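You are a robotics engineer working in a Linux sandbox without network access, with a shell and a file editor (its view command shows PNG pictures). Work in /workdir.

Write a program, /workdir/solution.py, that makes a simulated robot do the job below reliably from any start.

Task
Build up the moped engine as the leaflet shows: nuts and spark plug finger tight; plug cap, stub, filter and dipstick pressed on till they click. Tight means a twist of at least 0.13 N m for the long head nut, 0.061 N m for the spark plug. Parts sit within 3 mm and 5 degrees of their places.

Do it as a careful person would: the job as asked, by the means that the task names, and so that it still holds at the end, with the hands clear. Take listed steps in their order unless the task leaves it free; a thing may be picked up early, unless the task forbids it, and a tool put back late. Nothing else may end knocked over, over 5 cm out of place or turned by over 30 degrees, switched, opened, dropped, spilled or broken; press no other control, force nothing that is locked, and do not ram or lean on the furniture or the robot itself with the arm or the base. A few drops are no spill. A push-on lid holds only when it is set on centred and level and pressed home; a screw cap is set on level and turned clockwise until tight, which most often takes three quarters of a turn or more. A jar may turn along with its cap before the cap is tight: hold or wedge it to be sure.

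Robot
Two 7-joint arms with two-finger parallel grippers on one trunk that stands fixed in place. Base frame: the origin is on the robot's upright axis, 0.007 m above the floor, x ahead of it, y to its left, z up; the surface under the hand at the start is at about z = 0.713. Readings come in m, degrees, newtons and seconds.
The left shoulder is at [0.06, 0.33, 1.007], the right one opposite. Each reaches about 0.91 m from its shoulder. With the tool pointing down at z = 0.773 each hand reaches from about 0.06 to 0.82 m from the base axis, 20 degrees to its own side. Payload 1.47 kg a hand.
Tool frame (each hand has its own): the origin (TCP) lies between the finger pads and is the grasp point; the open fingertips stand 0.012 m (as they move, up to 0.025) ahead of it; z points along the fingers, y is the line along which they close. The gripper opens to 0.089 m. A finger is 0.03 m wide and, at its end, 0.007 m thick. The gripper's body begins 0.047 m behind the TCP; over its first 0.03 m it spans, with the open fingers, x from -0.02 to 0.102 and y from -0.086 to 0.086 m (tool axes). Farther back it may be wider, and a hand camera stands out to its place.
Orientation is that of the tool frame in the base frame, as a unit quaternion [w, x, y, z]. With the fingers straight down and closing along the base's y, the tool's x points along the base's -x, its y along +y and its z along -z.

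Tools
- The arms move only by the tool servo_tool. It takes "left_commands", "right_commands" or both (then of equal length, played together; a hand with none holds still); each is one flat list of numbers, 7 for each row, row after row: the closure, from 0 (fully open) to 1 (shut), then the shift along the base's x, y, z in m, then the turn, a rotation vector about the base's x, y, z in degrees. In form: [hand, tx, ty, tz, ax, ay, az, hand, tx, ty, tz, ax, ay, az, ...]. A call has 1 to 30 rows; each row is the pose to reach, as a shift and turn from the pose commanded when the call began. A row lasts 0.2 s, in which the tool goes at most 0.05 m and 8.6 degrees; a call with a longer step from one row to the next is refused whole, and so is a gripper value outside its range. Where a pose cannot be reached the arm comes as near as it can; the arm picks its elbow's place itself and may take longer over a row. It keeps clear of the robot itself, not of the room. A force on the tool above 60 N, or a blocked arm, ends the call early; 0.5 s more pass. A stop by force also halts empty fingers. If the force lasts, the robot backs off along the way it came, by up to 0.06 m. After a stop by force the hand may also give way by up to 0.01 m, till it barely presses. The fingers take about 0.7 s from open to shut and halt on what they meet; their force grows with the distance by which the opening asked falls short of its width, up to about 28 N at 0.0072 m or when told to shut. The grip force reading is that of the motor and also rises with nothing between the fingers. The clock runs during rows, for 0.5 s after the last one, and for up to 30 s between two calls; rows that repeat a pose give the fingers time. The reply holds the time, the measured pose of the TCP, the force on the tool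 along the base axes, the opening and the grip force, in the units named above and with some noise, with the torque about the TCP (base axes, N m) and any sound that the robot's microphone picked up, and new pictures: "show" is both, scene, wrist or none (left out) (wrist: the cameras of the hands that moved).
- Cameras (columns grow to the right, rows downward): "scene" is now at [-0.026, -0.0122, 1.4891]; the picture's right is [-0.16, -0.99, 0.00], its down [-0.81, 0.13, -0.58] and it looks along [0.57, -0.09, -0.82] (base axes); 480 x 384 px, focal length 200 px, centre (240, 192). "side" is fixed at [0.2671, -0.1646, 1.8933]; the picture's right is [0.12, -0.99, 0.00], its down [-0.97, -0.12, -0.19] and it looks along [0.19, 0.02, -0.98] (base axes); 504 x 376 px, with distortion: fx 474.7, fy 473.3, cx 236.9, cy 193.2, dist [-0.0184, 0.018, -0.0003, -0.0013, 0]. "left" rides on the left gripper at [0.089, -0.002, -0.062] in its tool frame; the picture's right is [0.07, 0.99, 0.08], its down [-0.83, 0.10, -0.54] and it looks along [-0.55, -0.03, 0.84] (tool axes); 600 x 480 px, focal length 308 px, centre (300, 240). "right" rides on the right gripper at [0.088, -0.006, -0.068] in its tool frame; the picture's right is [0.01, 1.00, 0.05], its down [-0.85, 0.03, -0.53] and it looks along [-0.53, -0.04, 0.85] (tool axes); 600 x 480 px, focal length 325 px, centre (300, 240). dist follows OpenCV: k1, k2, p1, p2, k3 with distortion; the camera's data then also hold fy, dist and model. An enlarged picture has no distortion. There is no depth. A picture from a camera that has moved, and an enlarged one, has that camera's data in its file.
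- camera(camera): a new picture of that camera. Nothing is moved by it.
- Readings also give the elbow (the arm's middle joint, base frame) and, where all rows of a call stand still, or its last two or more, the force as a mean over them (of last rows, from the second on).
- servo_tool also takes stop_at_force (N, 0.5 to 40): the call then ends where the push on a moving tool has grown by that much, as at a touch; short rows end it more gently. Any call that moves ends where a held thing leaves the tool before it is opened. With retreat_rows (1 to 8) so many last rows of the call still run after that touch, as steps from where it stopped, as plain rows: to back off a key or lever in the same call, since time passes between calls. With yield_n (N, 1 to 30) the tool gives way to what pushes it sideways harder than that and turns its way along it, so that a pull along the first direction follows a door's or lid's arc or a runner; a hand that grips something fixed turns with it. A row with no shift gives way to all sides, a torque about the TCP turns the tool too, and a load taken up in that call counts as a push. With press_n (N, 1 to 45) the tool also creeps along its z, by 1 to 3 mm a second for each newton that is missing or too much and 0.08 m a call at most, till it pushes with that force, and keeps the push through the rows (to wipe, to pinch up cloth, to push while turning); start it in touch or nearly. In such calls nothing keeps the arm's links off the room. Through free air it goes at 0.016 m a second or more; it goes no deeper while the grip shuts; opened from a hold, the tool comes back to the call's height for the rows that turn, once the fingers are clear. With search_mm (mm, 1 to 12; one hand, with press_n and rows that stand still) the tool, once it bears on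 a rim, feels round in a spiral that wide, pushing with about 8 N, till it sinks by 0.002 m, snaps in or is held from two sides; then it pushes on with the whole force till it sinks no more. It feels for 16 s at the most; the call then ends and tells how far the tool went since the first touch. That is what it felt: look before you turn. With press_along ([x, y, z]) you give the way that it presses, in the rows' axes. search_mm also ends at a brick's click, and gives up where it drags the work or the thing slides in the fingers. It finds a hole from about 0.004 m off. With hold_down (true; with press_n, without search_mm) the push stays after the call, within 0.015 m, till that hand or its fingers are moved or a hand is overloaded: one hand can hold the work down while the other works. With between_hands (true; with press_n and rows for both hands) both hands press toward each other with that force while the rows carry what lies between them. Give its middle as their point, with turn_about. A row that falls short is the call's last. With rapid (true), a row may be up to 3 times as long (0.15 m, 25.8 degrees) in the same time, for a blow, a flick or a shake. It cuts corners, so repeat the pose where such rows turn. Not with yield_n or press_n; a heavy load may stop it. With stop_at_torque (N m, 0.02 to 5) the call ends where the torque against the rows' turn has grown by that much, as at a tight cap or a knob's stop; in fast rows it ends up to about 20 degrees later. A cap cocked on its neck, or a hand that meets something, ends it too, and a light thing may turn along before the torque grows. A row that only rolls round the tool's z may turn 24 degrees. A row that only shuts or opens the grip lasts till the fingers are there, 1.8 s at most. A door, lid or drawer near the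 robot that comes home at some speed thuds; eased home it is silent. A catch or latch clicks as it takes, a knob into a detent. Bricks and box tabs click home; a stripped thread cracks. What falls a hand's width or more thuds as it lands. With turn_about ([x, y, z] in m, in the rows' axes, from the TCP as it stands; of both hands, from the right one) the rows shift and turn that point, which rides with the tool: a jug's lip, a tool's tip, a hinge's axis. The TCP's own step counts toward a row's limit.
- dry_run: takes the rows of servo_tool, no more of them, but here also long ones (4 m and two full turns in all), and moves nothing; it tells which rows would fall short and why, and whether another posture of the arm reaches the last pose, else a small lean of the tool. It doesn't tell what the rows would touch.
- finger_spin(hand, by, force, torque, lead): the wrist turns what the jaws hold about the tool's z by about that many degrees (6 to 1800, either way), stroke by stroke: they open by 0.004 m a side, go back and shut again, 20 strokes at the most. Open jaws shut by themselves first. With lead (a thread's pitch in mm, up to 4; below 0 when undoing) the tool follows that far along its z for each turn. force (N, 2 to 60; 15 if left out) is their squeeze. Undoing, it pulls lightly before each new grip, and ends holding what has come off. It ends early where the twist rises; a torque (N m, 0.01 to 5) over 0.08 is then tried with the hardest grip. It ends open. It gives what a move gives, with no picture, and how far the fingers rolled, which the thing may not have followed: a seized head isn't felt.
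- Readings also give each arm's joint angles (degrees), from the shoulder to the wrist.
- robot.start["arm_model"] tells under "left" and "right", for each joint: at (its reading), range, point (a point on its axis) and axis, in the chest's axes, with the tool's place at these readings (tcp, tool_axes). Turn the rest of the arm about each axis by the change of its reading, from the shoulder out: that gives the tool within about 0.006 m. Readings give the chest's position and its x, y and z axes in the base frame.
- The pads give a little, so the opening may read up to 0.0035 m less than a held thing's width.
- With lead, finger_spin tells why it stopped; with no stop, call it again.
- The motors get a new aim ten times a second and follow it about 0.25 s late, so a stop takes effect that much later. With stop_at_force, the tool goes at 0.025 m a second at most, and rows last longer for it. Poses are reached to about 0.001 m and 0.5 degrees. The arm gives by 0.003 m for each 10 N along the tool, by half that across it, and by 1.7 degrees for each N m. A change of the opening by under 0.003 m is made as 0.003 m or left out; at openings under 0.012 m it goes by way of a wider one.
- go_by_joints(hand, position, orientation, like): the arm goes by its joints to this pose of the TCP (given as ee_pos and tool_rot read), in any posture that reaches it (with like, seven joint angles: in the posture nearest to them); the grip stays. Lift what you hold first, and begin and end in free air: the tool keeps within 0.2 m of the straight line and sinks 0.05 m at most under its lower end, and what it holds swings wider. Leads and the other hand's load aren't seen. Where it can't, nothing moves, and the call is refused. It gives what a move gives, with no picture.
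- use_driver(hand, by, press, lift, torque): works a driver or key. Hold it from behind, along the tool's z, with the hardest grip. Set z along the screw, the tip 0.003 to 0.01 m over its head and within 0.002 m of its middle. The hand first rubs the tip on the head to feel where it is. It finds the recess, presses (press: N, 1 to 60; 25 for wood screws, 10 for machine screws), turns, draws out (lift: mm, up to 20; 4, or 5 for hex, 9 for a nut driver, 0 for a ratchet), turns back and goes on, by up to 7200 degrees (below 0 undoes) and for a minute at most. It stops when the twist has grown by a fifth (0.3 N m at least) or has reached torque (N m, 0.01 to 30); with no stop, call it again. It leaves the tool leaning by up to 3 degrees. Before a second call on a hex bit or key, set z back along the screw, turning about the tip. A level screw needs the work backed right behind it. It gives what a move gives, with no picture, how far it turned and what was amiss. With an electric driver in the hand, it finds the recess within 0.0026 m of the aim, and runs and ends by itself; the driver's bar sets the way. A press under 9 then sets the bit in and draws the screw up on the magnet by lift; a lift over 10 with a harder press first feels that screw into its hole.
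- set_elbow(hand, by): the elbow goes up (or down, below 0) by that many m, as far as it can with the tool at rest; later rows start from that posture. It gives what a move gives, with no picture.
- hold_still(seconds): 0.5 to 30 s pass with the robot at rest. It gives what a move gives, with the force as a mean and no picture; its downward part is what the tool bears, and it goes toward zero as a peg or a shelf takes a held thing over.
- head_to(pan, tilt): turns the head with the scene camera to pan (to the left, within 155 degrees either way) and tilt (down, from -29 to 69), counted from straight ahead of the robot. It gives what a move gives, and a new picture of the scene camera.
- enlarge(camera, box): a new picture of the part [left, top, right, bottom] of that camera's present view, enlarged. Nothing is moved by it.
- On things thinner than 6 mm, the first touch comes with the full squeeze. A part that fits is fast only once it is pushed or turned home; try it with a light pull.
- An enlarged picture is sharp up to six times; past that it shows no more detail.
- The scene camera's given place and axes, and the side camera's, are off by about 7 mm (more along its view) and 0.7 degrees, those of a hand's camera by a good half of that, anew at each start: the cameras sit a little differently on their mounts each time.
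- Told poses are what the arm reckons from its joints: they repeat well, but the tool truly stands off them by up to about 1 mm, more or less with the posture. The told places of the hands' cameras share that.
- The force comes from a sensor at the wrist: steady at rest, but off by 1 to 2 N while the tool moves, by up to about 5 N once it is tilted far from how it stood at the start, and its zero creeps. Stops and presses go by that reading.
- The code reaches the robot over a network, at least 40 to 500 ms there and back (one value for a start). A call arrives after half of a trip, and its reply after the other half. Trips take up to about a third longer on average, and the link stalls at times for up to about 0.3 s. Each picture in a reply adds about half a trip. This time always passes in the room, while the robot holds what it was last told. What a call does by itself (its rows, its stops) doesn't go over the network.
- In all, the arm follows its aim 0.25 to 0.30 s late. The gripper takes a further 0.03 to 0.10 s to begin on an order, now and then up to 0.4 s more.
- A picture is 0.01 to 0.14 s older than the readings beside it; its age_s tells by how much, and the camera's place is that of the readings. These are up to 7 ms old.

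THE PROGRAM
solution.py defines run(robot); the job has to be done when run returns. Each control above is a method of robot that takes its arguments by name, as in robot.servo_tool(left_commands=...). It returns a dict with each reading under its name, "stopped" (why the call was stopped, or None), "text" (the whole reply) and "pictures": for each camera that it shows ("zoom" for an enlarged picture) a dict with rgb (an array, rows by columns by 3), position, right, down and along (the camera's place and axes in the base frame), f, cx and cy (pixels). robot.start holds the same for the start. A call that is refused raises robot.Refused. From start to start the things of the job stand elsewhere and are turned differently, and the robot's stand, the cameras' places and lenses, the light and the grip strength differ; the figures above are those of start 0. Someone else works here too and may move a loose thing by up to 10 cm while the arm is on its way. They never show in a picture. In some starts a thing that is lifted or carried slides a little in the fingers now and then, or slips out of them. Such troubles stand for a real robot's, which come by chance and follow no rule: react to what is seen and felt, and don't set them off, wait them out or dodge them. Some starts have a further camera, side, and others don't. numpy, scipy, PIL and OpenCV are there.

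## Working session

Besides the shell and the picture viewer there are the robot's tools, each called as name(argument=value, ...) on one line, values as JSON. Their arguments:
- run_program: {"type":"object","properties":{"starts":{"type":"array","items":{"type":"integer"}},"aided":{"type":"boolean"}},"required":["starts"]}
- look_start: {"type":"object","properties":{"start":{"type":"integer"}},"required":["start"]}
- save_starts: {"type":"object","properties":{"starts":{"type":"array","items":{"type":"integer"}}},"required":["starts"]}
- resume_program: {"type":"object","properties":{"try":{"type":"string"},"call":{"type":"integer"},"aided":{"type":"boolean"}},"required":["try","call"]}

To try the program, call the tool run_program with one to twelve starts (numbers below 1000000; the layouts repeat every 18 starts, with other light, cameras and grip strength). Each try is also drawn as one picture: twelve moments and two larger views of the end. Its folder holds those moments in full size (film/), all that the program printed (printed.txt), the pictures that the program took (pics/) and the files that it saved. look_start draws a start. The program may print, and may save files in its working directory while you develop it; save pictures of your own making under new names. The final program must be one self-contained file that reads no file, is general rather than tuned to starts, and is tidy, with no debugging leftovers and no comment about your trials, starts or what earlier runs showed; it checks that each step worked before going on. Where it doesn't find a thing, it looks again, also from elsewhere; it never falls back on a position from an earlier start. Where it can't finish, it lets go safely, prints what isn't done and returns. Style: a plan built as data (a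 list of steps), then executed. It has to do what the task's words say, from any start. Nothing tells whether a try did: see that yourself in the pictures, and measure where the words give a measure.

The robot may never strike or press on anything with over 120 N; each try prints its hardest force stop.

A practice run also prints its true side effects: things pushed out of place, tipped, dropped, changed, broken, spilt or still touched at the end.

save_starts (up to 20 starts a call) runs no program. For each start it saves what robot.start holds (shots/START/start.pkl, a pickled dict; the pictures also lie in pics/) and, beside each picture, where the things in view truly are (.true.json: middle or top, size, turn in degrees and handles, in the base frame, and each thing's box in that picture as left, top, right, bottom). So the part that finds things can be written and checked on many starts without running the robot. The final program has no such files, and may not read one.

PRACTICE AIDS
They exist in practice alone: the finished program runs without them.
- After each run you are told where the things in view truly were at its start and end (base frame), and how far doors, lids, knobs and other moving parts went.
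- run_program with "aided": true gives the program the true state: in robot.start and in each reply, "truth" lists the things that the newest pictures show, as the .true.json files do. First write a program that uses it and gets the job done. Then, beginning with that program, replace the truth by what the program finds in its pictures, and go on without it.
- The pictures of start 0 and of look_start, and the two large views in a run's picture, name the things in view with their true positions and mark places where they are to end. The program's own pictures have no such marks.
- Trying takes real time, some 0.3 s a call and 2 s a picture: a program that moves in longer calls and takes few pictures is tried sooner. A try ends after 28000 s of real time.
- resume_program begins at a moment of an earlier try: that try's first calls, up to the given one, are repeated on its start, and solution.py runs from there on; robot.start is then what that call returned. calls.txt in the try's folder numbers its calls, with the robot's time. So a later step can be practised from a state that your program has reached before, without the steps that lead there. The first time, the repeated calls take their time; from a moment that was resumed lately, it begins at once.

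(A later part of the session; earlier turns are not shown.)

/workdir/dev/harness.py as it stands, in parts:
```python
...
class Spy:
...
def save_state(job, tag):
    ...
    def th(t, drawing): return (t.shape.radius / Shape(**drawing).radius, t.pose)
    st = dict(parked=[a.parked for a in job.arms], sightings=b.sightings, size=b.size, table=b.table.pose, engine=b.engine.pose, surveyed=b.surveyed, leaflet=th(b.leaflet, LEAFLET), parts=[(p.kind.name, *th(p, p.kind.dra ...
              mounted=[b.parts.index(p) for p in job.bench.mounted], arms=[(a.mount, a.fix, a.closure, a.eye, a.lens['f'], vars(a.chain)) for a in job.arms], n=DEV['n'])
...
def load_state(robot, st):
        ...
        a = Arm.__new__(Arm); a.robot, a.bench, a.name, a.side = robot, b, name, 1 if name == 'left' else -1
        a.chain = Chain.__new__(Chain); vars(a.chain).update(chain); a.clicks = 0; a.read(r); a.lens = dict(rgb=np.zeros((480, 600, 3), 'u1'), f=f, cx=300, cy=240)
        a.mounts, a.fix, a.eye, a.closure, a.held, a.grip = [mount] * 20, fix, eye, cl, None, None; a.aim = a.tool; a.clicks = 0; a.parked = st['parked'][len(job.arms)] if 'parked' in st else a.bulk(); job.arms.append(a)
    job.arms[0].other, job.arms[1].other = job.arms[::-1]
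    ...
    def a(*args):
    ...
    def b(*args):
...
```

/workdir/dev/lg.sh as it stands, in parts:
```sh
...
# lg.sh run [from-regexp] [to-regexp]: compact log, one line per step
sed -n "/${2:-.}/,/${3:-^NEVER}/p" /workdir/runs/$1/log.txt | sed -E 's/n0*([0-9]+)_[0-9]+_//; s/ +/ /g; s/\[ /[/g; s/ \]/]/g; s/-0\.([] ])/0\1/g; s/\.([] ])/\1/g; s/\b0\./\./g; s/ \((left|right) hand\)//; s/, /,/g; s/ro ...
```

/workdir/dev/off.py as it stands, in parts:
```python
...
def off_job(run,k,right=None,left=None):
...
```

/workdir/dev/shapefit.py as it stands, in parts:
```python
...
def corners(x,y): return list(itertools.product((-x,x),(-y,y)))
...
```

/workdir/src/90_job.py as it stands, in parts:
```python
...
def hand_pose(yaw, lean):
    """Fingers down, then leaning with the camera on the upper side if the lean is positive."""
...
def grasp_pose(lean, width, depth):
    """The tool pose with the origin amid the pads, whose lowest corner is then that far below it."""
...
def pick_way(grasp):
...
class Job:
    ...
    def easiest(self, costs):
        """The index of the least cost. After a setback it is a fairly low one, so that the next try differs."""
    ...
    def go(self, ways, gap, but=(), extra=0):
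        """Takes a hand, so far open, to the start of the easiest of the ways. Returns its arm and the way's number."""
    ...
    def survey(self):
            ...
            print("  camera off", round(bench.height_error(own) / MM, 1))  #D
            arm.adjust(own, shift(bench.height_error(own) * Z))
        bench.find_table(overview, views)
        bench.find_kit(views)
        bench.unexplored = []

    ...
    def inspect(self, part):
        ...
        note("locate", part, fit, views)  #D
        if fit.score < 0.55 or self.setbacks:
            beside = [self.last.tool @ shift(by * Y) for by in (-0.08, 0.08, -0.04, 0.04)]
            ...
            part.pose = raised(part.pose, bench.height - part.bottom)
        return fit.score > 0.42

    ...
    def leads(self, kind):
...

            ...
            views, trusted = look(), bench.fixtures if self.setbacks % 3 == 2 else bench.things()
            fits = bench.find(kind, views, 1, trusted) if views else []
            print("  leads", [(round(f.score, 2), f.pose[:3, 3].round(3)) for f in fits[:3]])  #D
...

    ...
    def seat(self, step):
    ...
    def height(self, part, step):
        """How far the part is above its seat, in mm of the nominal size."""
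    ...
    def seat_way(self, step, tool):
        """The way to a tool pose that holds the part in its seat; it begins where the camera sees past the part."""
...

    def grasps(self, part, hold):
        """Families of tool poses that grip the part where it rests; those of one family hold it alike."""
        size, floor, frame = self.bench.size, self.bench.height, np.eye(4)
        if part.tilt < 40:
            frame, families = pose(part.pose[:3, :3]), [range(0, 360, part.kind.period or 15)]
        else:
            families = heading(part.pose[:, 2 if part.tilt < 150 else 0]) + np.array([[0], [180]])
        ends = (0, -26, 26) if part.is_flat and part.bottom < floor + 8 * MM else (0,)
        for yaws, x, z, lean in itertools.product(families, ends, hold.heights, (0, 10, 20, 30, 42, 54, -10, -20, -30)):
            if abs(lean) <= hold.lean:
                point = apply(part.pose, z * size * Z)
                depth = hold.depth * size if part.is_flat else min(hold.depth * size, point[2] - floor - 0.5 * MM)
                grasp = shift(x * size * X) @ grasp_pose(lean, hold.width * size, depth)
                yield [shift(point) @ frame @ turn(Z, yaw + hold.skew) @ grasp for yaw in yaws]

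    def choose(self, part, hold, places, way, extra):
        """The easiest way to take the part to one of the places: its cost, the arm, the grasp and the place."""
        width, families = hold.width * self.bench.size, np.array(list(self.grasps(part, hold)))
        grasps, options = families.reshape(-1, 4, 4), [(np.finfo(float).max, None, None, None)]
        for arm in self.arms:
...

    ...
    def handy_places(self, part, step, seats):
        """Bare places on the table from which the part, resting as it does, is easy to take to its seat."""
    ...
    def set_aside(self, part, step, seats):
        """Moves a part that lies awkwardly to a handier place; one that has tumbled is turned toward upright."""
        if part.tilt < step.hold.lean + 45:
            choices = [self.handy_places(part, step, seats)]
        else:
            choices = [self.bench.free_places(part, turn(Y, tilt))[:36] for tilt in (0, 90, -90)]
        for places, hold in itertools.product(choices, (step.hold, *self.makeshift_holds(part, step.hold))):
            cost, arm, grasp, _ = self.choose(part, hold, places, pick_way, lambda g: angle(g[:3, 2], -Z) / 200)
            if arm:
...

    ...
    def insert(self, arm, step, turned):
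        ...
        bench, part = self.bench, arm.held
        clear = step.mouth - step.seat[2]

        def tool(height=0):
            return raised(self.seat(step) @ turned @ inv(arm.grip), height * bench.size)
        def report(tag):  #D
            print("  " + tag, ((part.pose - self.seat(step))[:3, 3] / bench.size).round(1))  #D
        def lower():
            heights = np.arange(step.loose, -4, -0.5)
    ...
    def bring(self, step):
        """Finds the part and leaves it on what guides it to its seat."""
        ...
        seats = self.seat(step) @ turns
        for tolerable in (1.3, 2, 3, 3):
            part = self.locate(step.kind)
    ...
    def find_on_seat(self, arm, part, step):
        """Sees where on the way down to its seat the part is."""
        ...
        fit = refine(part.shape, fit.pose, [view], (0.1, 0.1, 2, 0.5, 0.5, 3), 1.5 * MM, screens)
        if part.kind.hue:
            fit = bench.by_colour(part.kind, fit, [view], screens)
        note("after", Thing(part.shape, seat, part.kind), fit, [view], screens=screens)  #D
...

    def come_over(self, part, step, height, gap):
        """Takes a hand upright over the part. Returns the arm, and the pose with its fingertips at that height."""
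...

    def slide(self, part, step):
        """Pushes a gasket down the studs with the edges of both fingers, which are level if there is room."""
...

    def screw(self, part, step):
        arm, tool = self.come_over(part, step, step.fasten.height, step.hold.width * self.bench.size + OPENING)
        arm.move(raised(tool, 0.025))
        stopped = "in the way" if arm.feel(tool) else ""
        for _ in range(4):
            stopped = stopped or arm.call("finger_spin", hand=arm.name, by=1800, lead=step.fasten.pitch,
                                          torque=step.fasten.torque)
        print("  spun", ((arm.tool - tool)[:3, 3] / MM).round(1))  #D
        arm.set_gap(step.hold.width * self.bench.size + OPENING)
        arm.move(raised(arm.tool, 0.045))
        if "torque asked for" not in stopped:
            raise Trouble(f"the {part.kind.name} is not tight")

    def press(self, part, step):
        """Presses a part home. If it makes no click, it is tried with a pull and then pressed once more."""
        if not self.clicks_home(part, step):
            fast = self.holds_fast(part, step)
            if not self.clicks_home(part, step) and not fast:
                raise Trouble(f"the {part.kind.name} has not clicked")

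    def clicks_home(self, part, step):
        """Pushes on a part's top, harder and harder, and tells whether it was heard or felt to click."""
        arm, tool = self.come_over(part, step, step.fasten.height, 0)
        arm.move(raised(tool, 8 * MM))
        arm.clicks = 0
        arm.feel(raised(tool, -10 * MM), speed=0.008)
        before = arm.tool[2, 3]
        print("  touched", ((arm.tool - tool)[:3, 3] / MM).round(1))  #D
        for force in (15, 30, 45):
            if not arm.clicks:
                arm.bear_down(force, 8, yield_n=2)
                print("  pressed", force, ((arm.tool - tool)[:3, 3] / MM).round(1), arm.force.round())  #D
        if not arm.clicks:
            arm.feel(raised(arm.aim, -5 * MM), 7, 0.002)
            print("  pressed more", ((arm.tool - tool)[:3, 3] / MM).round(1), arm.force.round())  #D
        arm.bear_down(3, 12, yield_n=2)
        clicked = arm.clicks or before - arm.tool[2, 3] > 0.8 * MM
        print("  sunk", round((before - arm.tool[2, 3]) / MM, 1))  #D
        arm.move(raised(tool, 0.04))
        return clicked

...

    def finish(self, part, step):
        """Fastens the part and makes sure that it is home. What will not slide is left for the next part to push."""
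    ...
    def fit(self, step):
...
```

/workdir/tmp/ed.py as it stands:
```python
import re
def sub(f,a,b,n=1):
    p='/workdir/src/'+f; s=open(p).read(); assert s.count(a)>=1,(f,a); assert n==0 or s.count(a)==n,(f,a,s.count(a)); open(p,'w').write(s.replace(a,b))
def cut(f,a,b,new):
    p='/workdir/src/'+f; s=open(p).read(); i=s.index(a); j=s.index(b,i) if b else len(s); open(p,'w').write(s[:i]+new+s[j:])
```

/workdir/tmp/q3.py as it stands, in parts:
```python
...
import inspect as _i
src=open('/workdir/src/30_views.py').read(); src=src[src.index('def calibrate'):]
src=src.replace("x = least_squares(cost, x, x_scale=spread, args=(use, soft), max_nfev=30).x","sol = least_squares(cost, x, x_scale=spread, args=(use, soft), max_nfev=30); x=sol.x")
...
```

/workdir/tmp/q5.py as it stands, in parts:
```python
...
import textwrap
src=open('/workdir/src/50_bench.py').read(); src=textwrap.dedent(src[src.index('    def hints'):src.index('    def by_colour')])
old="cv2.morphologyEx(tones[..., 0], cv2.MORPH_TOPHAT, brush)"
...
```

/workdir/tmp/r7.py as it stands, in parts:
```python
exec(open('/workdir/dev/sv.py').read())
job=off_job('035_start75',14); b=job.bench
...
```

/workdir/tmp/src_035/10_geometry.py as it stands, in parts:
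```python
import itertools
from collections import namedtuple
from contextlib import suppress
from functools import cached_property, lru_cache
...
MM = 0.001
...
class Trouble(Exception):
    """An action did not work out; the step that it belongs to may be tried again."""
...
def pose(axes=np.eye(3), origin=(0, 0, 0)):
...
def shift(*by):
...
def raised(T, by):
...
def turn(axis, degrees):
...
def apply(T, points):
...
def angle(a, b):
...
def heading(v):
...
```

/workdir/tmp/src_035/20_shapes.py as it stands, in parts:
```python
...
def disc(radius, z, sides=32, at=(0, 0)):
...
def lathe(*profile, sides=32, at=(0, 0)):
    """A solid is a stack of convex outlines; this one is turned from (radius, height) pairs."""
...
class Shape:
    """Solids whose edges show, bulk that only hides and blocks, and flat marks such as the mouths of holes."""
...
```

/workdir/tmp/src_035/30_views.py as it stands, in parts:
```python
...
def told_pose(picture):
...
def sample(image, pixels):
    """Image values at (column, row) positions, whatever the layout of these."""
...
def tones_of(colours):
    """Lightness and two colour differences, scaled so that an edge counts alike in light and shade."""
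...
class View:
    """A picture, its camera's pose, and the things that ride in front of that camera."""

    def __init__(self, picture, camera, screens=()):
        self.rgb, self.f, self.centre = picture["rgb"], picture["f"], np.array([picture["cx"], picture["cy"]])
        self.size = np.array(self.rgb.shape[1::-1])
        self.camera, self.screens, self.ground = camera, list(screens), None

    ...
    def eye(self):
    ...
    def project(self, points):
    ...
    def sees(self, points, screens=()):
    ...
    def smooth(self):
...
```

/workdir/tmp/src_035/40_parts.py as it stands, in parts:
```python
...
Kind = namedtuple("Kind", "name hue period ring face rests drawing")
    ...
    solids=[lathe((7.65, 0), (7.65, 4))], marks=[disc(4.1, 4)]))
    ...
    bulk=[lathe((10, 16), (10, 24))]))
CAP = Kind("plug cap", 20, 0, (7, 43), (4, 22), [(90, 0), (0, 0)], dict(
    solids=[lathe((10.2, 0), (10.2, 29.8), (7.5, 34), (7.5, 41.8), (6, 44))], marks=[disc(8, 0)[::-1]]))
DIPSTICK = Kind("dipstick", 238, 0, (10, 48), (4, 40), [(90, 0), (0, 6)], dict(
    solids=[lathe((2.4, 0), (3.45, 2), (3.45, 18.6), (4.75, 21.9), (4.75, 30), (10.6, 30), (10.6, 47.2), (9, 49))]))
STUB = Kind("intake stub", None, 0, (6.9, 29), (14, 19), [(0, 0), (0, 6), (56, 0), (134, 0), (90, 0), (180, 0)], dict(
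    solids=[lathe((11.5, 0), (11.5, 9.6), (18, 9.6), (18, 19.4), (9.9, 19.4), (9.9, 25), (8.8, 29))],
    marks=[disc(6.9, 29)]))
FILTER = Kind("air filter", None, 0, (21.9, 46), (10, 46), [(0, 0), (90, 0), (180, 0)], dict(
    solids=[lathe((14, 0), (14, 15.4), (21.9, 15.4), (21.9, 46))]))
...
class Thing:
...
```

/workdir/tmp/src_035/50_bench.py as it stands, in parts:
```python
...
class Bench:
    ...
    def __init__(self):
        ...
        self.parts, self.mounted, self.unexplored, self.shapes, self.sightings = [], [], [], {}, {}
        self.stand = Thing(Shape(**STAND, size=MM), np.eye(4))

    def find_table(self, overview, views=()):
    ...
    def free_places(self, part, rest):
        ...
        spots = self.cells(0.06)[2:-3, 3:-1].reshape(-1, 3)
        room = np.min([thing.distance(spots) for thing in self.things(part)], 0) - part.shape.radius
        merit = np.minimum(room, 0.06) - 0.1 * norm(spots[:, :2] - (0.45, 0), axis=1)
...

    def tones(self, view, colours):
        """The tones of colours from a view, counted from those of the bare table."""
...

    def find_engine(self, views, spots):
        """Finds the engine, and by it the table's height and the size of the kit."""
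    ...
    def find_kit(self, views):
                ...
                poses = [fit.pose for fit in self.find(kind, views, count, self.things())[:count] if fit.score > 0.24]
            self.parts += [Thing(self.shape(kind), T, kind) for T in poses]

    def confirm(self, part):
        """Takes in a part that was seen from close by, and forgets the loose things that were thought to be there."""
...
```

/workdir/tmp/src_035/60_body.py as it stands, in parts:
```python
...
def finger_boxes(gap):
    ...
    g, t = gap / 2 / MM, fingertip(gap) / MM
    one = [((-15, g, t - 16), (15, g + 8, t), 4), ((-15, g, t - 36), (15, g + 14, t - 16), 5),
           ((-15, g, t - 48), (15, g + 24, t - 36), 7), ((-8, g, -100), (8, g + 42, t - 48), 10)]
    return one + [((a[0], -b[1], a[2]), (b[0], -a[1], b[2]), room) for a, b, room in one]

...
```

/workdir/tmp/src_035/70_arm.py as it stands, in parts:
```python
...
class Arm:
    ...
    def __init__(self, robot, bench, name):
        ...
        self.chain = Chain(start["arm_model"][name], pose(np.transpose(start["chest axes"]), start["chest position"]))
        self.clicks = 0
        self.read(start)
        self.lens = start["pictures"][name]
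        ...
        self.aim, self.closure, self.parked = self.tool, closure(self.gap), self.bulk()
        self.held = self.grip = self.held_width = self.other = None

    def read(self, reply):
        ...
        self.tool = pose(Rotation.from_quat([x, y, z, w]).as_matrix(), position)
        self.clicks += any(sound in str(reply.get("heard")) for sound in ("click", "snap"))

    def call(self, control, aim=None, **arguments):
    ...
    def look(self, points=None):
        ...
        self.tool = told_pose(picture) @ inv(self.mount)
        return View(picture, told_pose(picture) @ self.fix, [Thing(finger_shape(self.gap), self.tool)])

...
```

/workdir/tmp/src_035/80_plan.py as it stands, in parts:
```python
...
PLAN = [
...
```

```bash
cd /workdir && cat > tmp/e1.py <<'E'
exec(open('/workdir/tmp/ed.py').read())
cut('60_body.py','    one = [((-15','    return one +','''    one = [((-15, g, t - 9), (15, g + 7, t), 4), ((-15, g, t - 42), (15, g + 13, t - 9), 5),
           ((-15, g, t - 54), (15, g + 26, t - 42), 7), ((-10, g, -95), (10, 0.8 * g + 52, t - 54), 10)]
''')
cut('40_parts.py','STUB = Kind','FILTER = Kind','''STUB = Kind("intake stub", None, 0, (6.9, 29), (14, 19), [(0, 0), (0, 6), (40, 0), (134, 0), (90, 0), (180, 0)], dict(
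    solids=[lathe((7, 0), (11.9, 4.9), (11.9, 9.6), (18, 9.6), (18, 19.4), (9.9, 19.4), (9.9, 25), (8.8, 29))],
    marks=[disc(6.9, 29)]))
''')
sub('40_parts.py','Kind("plug cap", 20, 0, (7, 43), (4, 22), [(90, 0), (0, 0)]','Kind("plug cap", 24, 0, (7, 43), (4, 22), [(90, 0), (0, 0), (180, 0)]')
sub('40_parts.py','(4, 40), [(90, 0), (0, 6)]','(4, 40), [(90, 0), (0, 6), (180, 0)]')
# ground
sub('30_views.py','''    """A picture, its camera's pose, and the things that ride in front of that camera."""

    def __init__(self, picture, camera, screens=()):''','''    """A picture, its camera's pose, the things that ride in front of that camera, and the bare table's tones."""

    def __init__(self, picture, camera, screens=(), ground=None):''')
sub('30_views.py','camera, list(screens), None','camera, list(screens), ground')
cut('50_bench.py','    def tones(self, view','    def find_engine','''    def ground(self, view):
        """The tones that the bare table has in a view."""
        if view.ground is None:
            cells = self.cells(0.015).reshape(-1, 3)
            bare = view.project(cells[view.sees(cells, [self.engine, self.leaflet])])
            view.ground = np.median(tones_of(sample(view.smooth, bare) if len(bare) > 9 else view.smooth[0]), 0)
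        return view.ground

    def tones(self, view, colours):
        return tones_of(colours) - self.ground(view)

''')
sub('70_arm.py','self.held = self.grip = self.held_width = self.other = None','self.held = self.grip = self.held_width = self.other = self.ground = None')
sub('70_arm.py','''        return View(picture, told_pose(picture) @ self.fix, [Thing(finger_shape(self.gap), self.tool)])''','''        fingers = Thing(finger_shape(self.gap), self.tool)
        return View(picture, told_pose(picture) @ self.fix, [fingers], None if points is None else self.ground)''')
sub('90_job.py','''            arm.adjust(own, shift(bench.height_error(own) * Z))
''','''            arm.adjust(own, shift(bench.height_error(own) * Z))
            arm.ground = np.median([bench.ground(view) for view in own], 0)
''')
# clicks
sub('70_arm.py','        self.clicks = 0\n','')
sub('70_arm.py','''        self.clicks += any(sound in str(reply.get("heard")) for sound in ("click", "snap"))
''','''        for sound in re.findall("click|snap|pop", str(reply.get("heard"))):
            self.bench.clicked = sound != "pop"
''')
sub('10_geometry.py','import itertools\n','import itertools\nimport re\n')
sub('50_bench.py','''        self.stand = Thing(Shape(**STAND, size=MM), np.eye(4))
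''','''        self.stand, self.racks, self.clicked = Thing(Shape(**STAND, size=MM), np.eye(4)), [], False
''')
sub('90_job.py','''        clear = step.mouth - step.seat[2]

        def tool(height=0):''','''        clear, bench.clicked = step.mouth - step.seat[2], False

        def tool(height=0):''')
sub('90_job.py','''/ bench.size).round(1))  #D
        def lower():''','''/ bench.size).round(1))  #D
        def lower():''')
cut('90_job.py','    def come_over','    def slide','''    def come_over(self, part, step, height, gap, leans=(0, 15, 30), depth=0.1):
        """Takes a hand over the part. Returns its arm, and the pose with the fingertips that deep past that height."""
        size, options = self.bench.size, list(itertools.product(range(0, 360, 30), leans, (0.035, 0.012)))
        clear = max(step.mouth - step.seat[2], part.shape.corners[:, 2].max() / size) * size - height * size

        def tool(yaw, lean, by=0):
            tips = raised(self.seat(step), (self.height(part, step) + height) * size + by)
            return tips @ turn(Z, yaw) @ grasp_pose(lean, gap, depth * size)

        ways = [[tool(yaw, lean, by) for by in (clear + room, 0.004)] for yaw, lean, room in options]
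        arm, k = self.go(ways, gap, [part], [lean / 20 - 20 * room for _, lean, room in options])
        self.find_on_seat(arm, part, step)
        return arm, tool(*options[k][:2])

''')
cut('90_job.py','    def screw(self','    def finish(self','''    def screw(self, part, step):
        gap = step.hold.width * self.bench.size + OPENING
        arm, tool = self.come_over(part, step, step.fasten.height, gap, leans=[0])
        above = arm.tool
        arm.move(raised(tool, 0.025))
        stopped = "in the way" if arm.feel(tool) else ""
        for _ in range(4):
            stopped = stopped or arm.call("finger_spin", hand=arm.name, by=1800, lead=step.fasten.pitch,
                                          torque=step.fasten.torque)
        print("  spun", ((arm.tool - tool)[:3, 3] / MM).round(1))  #D
        arm.set_gap(gap)
        arm.move(raised(arm.tool, (above - arm.tool)[2, 3]))
        if "torque asked for" not in stopped:
            raise Trouble(f"the {part.kind.name} is not tight")

    def press(self, part, step):
        """Presses a part home. If it makes no click, it is tried with a pull and then pressed once more."""
        if not self.clicks_home(part, step):
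            fast = self.holds_fast(part, step)
            if not self.clicks_home(part, step) and not fast:
                raise Trouble(f"the {part.kind.name} has not clicked")

    def clicks_home(self, part, step):
        """Pushes on a part's top, harder and harder, and tells whether it has been heard to click."""
        arm, tool = self.come_over(part, step, step.fasten.height, 0)
        above = arm.tool
        arm.move(raised(tool, 8 * MM))
        arm.feel(raised(tool, -10 * MM), speed=0.008)
        print("  touched", ((arm.tool - tool)[:3, 3] / MM).round(1), round(angle(tool[:3, 2], -Z)))  #D
        for force in (15, 30, 45):
            arm.bear_down(force, 8, yield_n=2)
            if self.bench.clicked:
                break
        else:
            arm.feel(raised(arm.aim, -5 * MM), 7, 0.002)
        arm.bear_down(3, 12, yield_n=2)
        print("  pressed", force, ((arm.tool - tool)[:3, 3] / MM).round(1))  #D
        arm.move(raised(arm.tool, (above - arm.tool)[2, 3]))
        return self.bench.clicked

    def holds_fast(self, part, step):
        """Tries a part with a light pull."""
        width = step.hold.width * self.bench.size
        arm, tool = self.come_over(part, step, step.hold.heights[0], width + OPENING, depth=step.hold.depth)
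        above = arm.tool
        arm.feel(tool)
        arm.set_gap(width - SQUEEZE)
        fast = arm.feel(raised(tool, 5 * MM), 2, 0.004) and (arm.tool - tool)[2, 3] < 1.5 * MM
        print("  pulled", fast, ((arm.tool - tool)[:3, 3] / MM).round(1))  #D
        arm.set_gap(width + OPENING)
        arm.move(above)
        return fast

''')
sub('90_job.py','        if part.kind.hue:\n','        if part.kind is WASHER:\n')
sub('90_job.py','if fit.score < 0.55 or self.setbacks:','if fit.score < 0.55 or self.setbacks or self.searched:')
sub('90_job.py','return fit.score > 0.42','return fit.score > 0.56 - 0.012 * self.setbacks')
cut('90_job.py','    def grasps(self','    def choose(self','''    def grasps(self, part, hold):
        """Families of tool poses that grip the part where it rests; those of one family hold it alike."""
        size, floor, frame, stands = self.bench.size, self.bench.height, np.eye(4), part.tilt < 25
        if stands:
            frame, families = pose(part.pose[:3, :3]), [range(0, 360, part.kind.period or 15)]
        else:
            families = heading(part.pose[:, 2 if part.tilt < 150 else 0]) + np.array([[0], [180]])
        ends = (0, -26, 26) if part.is_flat and part.bottom < floor + 8 * MM else (0,)
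        leans = [lean for lean in (0, 10, 20, 30, 42, 54, -10, -20, -30) if abs(lean) <= hold.lean or not stands]
        for z, lean in itertools.product(hold.heights, leans):
            point = apply(part.pose, z * size * Z)
            depth = hold.depth * size if part.is_flat else min(hold.depth * size, point[2] - floor - 0.5 * MM)
            grasps = [shift(x * size * X) @ grasp_pose(lean, hold.width * size, depth) for x in ends]
            if not stands and lean > 25 and point[2] > floor + 13 * MM:
                grasps.append(hand_pose(0, lean) @ shift((4 * MM - fingertip(hold.width * size)) * Z))
            for yaws, grasp in itertools.product(families, grasps):
                yield [shift(point) @ frame @ turn(Z, yaw + hold.skew) @ grasp for yaw in yaws]

''')
cut('90_job.py','        if part.tilt < step.hold.lean + 45','        for places, hold in','''        if part.tilt < step.hold.lean + 45:
            choices = [self.handy_places(part, step, seats)]
        else:
            tilts = sorted({side * tilt for tilt, _ in part.kind.rests for side in (1, -1)}, key=abs)
            choices = [self.bench.free_places(part, turn(Y, tilt))[:36] for tilt in tilts]
''')
sub('90_job.py','for tolerable in (1.3, 2, 3, 3):','for tolerable in (0.6 if step.hold.width < 50 and self.setbacks % 3 == 2 else 1.3, 2, 3, 3, 3):')
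sub('50_bench.py','for thing in self.things(part)], 0) - part.shape.radius','for thing in self.things(part) + self.racks], 0) - part.shape.radius')
sub('50_bench.py','''            self.parts += [Thing(self.shape(kind), T, kind) for T in poses]
''','''            self.parts += [Thing(self.shape(kind), T, kind) for T in poses]
        self.racks = [part for part in self.parts if part.is_rack]
''')
E
python tmp/e1.py; sed -i 's/a.clicks = 0; //g; s/b.sightings = st.get(.sightings., {})/&; b.racks = [p for p in b.parts if p.is_rack]/; s/st = dict(parked=/st = dict(grounds=[a.ground for a in job.arms], parked=/; s/; a.aim = a.tool; /; a.aim = a.tool; a.ground = st.get("grounds", [None] * 2)[len(job.arms)]; /' dev/harness.py; python dev/build.py; head -22 src/10_geometry.py
cat > dev/t_tumble.py <<'E'
"""offline: can each kind be got from each rest to its seat?"""
exec(open('/workdir/dev/sv.py').read())
rng=np.random.default_rng(1)
for run in sys.argv[1:]:
  for k in (7,11,12,13,14,15,16):
    step=PLAN[k]
    for tilt in sorted({t for t,_ in step.kind.rests}):
        job=off_job(run,k); b=job.bench
        L=[p for p in b.all_of(step.kind) if p not in b.mounted]
        if not L: continue
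        part=L[0]
        part.pose=rng.choice(b.free_places(part,turn(Y,tilt))); out=[]
        job.locate=lambda kind: part
        def pick(arm,part,grasp,hold): arm.gap=hold.width*b.size; arm.held,arm.grip=part,inv(grasp)@part.pose
        def put_down(arm,places):
            ways = [pick_way(raised(place, by) @ inv(arm.grip)) for by in (2 * MM, 10 * MM) for place in places]
            j, = job.easiest(arm.costs(ways, arm.gap + OPENING, [part]) + np.repeat([0, 1], len(places))); part.pose=places[j%len(places)]; arm.held=None
            out.append(f'low {(Thing(finger_shape(arm.gap),part.pose@inv(arm.grip)).bottom-b.height)/MM:.1f}')
        job.pick,job.put_down,job.insert=pick,put_down,lambda *a:None
        import builtins
        print=lambda *a: out.append(' '.join(map(str,a)).replace('np.float64',''))
        try: job.bring(step)
        except Trouble as e: out.append(str(e))
        builtins.print(step.kind.name,tilt,'; '.join(out),flush=True)
E
export OMP_NUM_THREADS=1; python dev/t_tumble.py 035_start76 > tmp/o1 2>&1 & python dev/t_tumble.py 035_start72 > tmp/o2 2>&1; wait; cat tmp/o1; grep -E "stub|filter" tmp/o2
```

```text
1919 lines 99179 bytes
import itertools
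import re
from collections import namedtuple
from contextlib import suppress
from functools import cached_property, lru_cache

import cv2
import numpy as np
from numpy.linalg import inv, norm
from scipy import ndimage
from scipy.optimize import least_squares
from scipy.sparse.csgraph import dijkstra
from scipy.spatial.transform import Rotation

MM = 0.001
X, Y, Z = np.eye(3)


class Trouble(Exception):
    """An action did not work out; the step that it belongs to may be tried again."""


washer 0   plan ((0.15), 'left', 10, 10)
washer 90   plan None;   aside 90 0 0.18 left 0; low 4.3;   plan None;   aside 90 0 0.25 left 0; low 4.3;   plan None;   aside 90 0 0.25 left 0; low 4.3;   plan None;   aside 90 0 0.25 left 0; low 4.3;   plan None;   aside 90 0 0.25 left 0; low 4.3; the washer cannot be taken to its seat
head nut 0   plan ((0.39), 'right', 20, 20)
head nut 90   plan ((1.44), 'left', 20, 70);   aside 90 0 0.17 left 0; low 0.5;   plan ((0.94), 'left', 54, 36)
spark plug 0   plan ((0.12), 'left', 0, 0)
spark plug 95   plan ((1.96), 'left', 20, 75);   aside 95 0 0.14 left 0; low 0.8;   plan ((1.01), 'left', 54, 41)
plug cap 0   plan ((0.17), 'left', 10, 10)
plug cap 90   plan ((1.18), 'left', 30, 60)
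plug cap 180   plan None;   aside 90 0 1.35 right 54; low -2.5;   plan ((1.24), 'left', 30, 60)
intake stub 0   plan ((0.22), 'left', 10, 10)
intake stub 40   plan ((1.28), 'right', 20, 60)
intake stub 90   plan None;   aside 40 0 0.19 left 0; low 1.8;   plan ((1.1), 'left', 20, 60)
intake stub 134   plan None;   aside 40 0 1.36 right 54; low 3.0;   plan ((1.11), 'right', 20, 60)
intake stub 180   plan None;   aside 90 0 0.93 right 54; low -2.1;   plan None;   aside 40 0 0.29 right 10; low 5.4;   plan ((1.15), 'left', 20, 60)
dipstick 0   plan ((0.24), 'right', 10, 10)
dipstick 90   plan ((2.04), 'left', 10, 80);   aside 90 0 0.94 left 30; low 2.4;   plan ((0.93), 'right', 54, 36)
dipstick 180   plan None;   aside 90 0 1.51 left 54; low -2.2;   plan ((1.02), 'left', 42, 48)
air filter 0   plan ((0.2), 'right', 0, 0)
air filter 90   plan ((1.05), 'left', 42, 48)
air filter 180   plan None;   aside 90 0 0.6 right 30; low -0.7;   plan ((0.89), 'right', 54, 36)
intake stub 0   plan ((0.32), 'right', 10, 10)
intake stub 40   plan ((1.01), 'left', 10, 30)
intake stub 90   plan None;   aside 40 0 0.3 left 0; low 3.3;   plan ((0.6), 'left', 30, 10)
intake stub 134   plan None;   aside 90 0 0.2 left 0; low 5.2;   plan None;   aside 40 0 0.21 left 0; low 3.3;   plan ((0.6), 'left', 30, 10)
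intake stub 180   plan None;   aside 90 0 0.8 left 54; low -0.3;   plan None;   aside 0 0 0.62 left 54; low 4.6;   plan ((0.24), 'right', 10, 10)
air filter 0   plan ((0.33), 'left', 0, 0)
air filter 90   plan ((1.39), 'left', 42, 48);   aside 0 0 0.41 left 30; low 14.9;   plan ((0.22), 'right', 10, 10)
air filter 180   plan None;   aside 90 0 1.19 left 20; low 5.7;   plan ((1.67), 'left', 42, 48)
```

```bash
cd /workdir && cat > tmp/e1.py <<'E'
exec(open('/workdir/tmp/ed.py').read())
sub('90_job.py','tilts = sorted({side * tilt for tilt, _ in part.kind.rests for side in (1, -1)}, key=abs)','tilts = sorted({side * tilt for tilt, _ in [*part.kind.rests, (45, 0)] for side in (1, -1)}, key=abs)')
sub('90_job.py','bench.find(kind, views, 1, trusted)','bench.find(kind, views, 2, trusted)')
E
python tmp/e1.py; cat > dev/t_room.py <<'E'
"""offline: is there room for each fastening?"""
exec(open('/workdir/dev/sv.py').read())
class Stop(Exception): pass
for run in sys.argv[1:]:
    job=off_job(run,0); b=job.bench; out=[]
    def go(ways,gap,but=(),extra=0):
        c=np.array([arm.costs(ways, gap, but) for arm in job.arms]); k=np.unravel_index((c+extra).argmin(),c.shape); raise Stop(f'{c[k]:.2f}/{angle(ways[k[1]][0][:3,2],-Z):.0f}')
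    job.go=go; b.parts=[p for p in b.parts if p.is_rack]
    for k,step in enumerate(PLAN):
        part=Thing(b.shape(step.kind),job.seat(step),step.kind); b.parts.append(part)
        g=np.array([f[0] for f in job.grasps(part,step.hold)]); turns=[turn(Z,by) for by in range(0,360,180 if step.kind.period==180 else 30)]
        c=min(a.costs([job.seat_way(step,part.pose@t@inv(part.pose)@x) for x in g for t in turns],step.hold.width*b.size+OPENING,[part]).min() for a in job.arms); out.append(f'| {k}: {c:.2f}')
        for f in {Slide:[job.slide],Push:[job.push],Screw:[job.screw],Press:[job.clicks_home,job.holds_fast]}.get(type(step.fasten),[]):
            try: f(part,step)
            except Stop as e: out.append(str(e))
        b.mounted.append(part)
    print(run,' '.join(out).replace('0.','.').replace('/0',''))
E
export OMP_NUM_THREADS=1; python dev/t_room.py 035_start81 025_start34 & python dev/t_room.py 035_start89 035_start73; wait
```

```text
035_start81 | 0: .11 .18/90 | 1: .13 .35 | 2: .13 .35 | 3: .11 .36 | 4: .13 | 5: .25 | 6: .28 | 7: .12 | 8: .05 .20 | 9: .07 .60 | 10: .07 .60 | 11: .05 .23 | 12: .07 .57 | 13: .07 .16/15 .12/15 | 14: .09 .32 1.09 | 15: .05 .06 .06 | 16: .09 .10 .19
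025_start34 | 0: .05 .27/90 | 1: .06 .06 | 2: .05 .06 | 3: .05 .06 | 4: .05 | 5: .07 | 6: .07 | 7: .05 | 8: .04 .05 | 9: .04 .07 | 10: .04 .06 | 11: .04 .04 | 12: .04 .07 | 13: .04 .08 .08 | 14: .08 .25 1.05 | 15: .04 .04 .04 | 16: .06 .05 .14
035_start89 | 0: .04 .34/90 | 1: .04 .04 | 2: .04 .04 | 3: .04 .04 | 4: .04 | 5: .05 | 6: .05 | 7: .04 | 8: .04 .04 | 9: .03 .04 | 10: .04 .04 | 11: .03 .03 | 12: .03 .04 | 13: .03 .04 .04 | 14: .07 .29 inf | 15: .04 .04 .04 | 16: .06 .06 .18
035_start73 | 0: .04 .44/90 | 1: .04 .04 | 2: .04 .04 | 3: .04 .04 | 4: .04 | 5: .05 | 6: .04 | 7: .04 | 8: .03 .03 | 9: .04 .04 | 10: .04 .04 | 11: .04 .03 | 12: .03 .03 | 13: .03 .03 .03 | 14: .07 .29 inf | 15: .04 .04 .04 | 16: .06 .06 .17
```

```bash
cd /workdir && cat > tmp/e1.py <<'E'
exec(open('/workdir/tmp/ed.py').read())
sub('90_job.py','leans=(0, 15, 30), depth','leans=(0, 15, -15, 30), depth')
sub('90_job.py','[lean / 20 - 20 * room','[abs(lean) / 20 - 20 * room')
E
python tmp/e1.py; export OMP_NUM_THREADS=1; python dev/t_room.py 035_start89 | cut -c180-; python dev/build.py dev/m_first.py; cp -r src tmp/src_038
```

```text
3 .04 .04 | 14: .07 .29 .10/15 | 15: .04 .04 .04 | 16: .06 .06 .18
```

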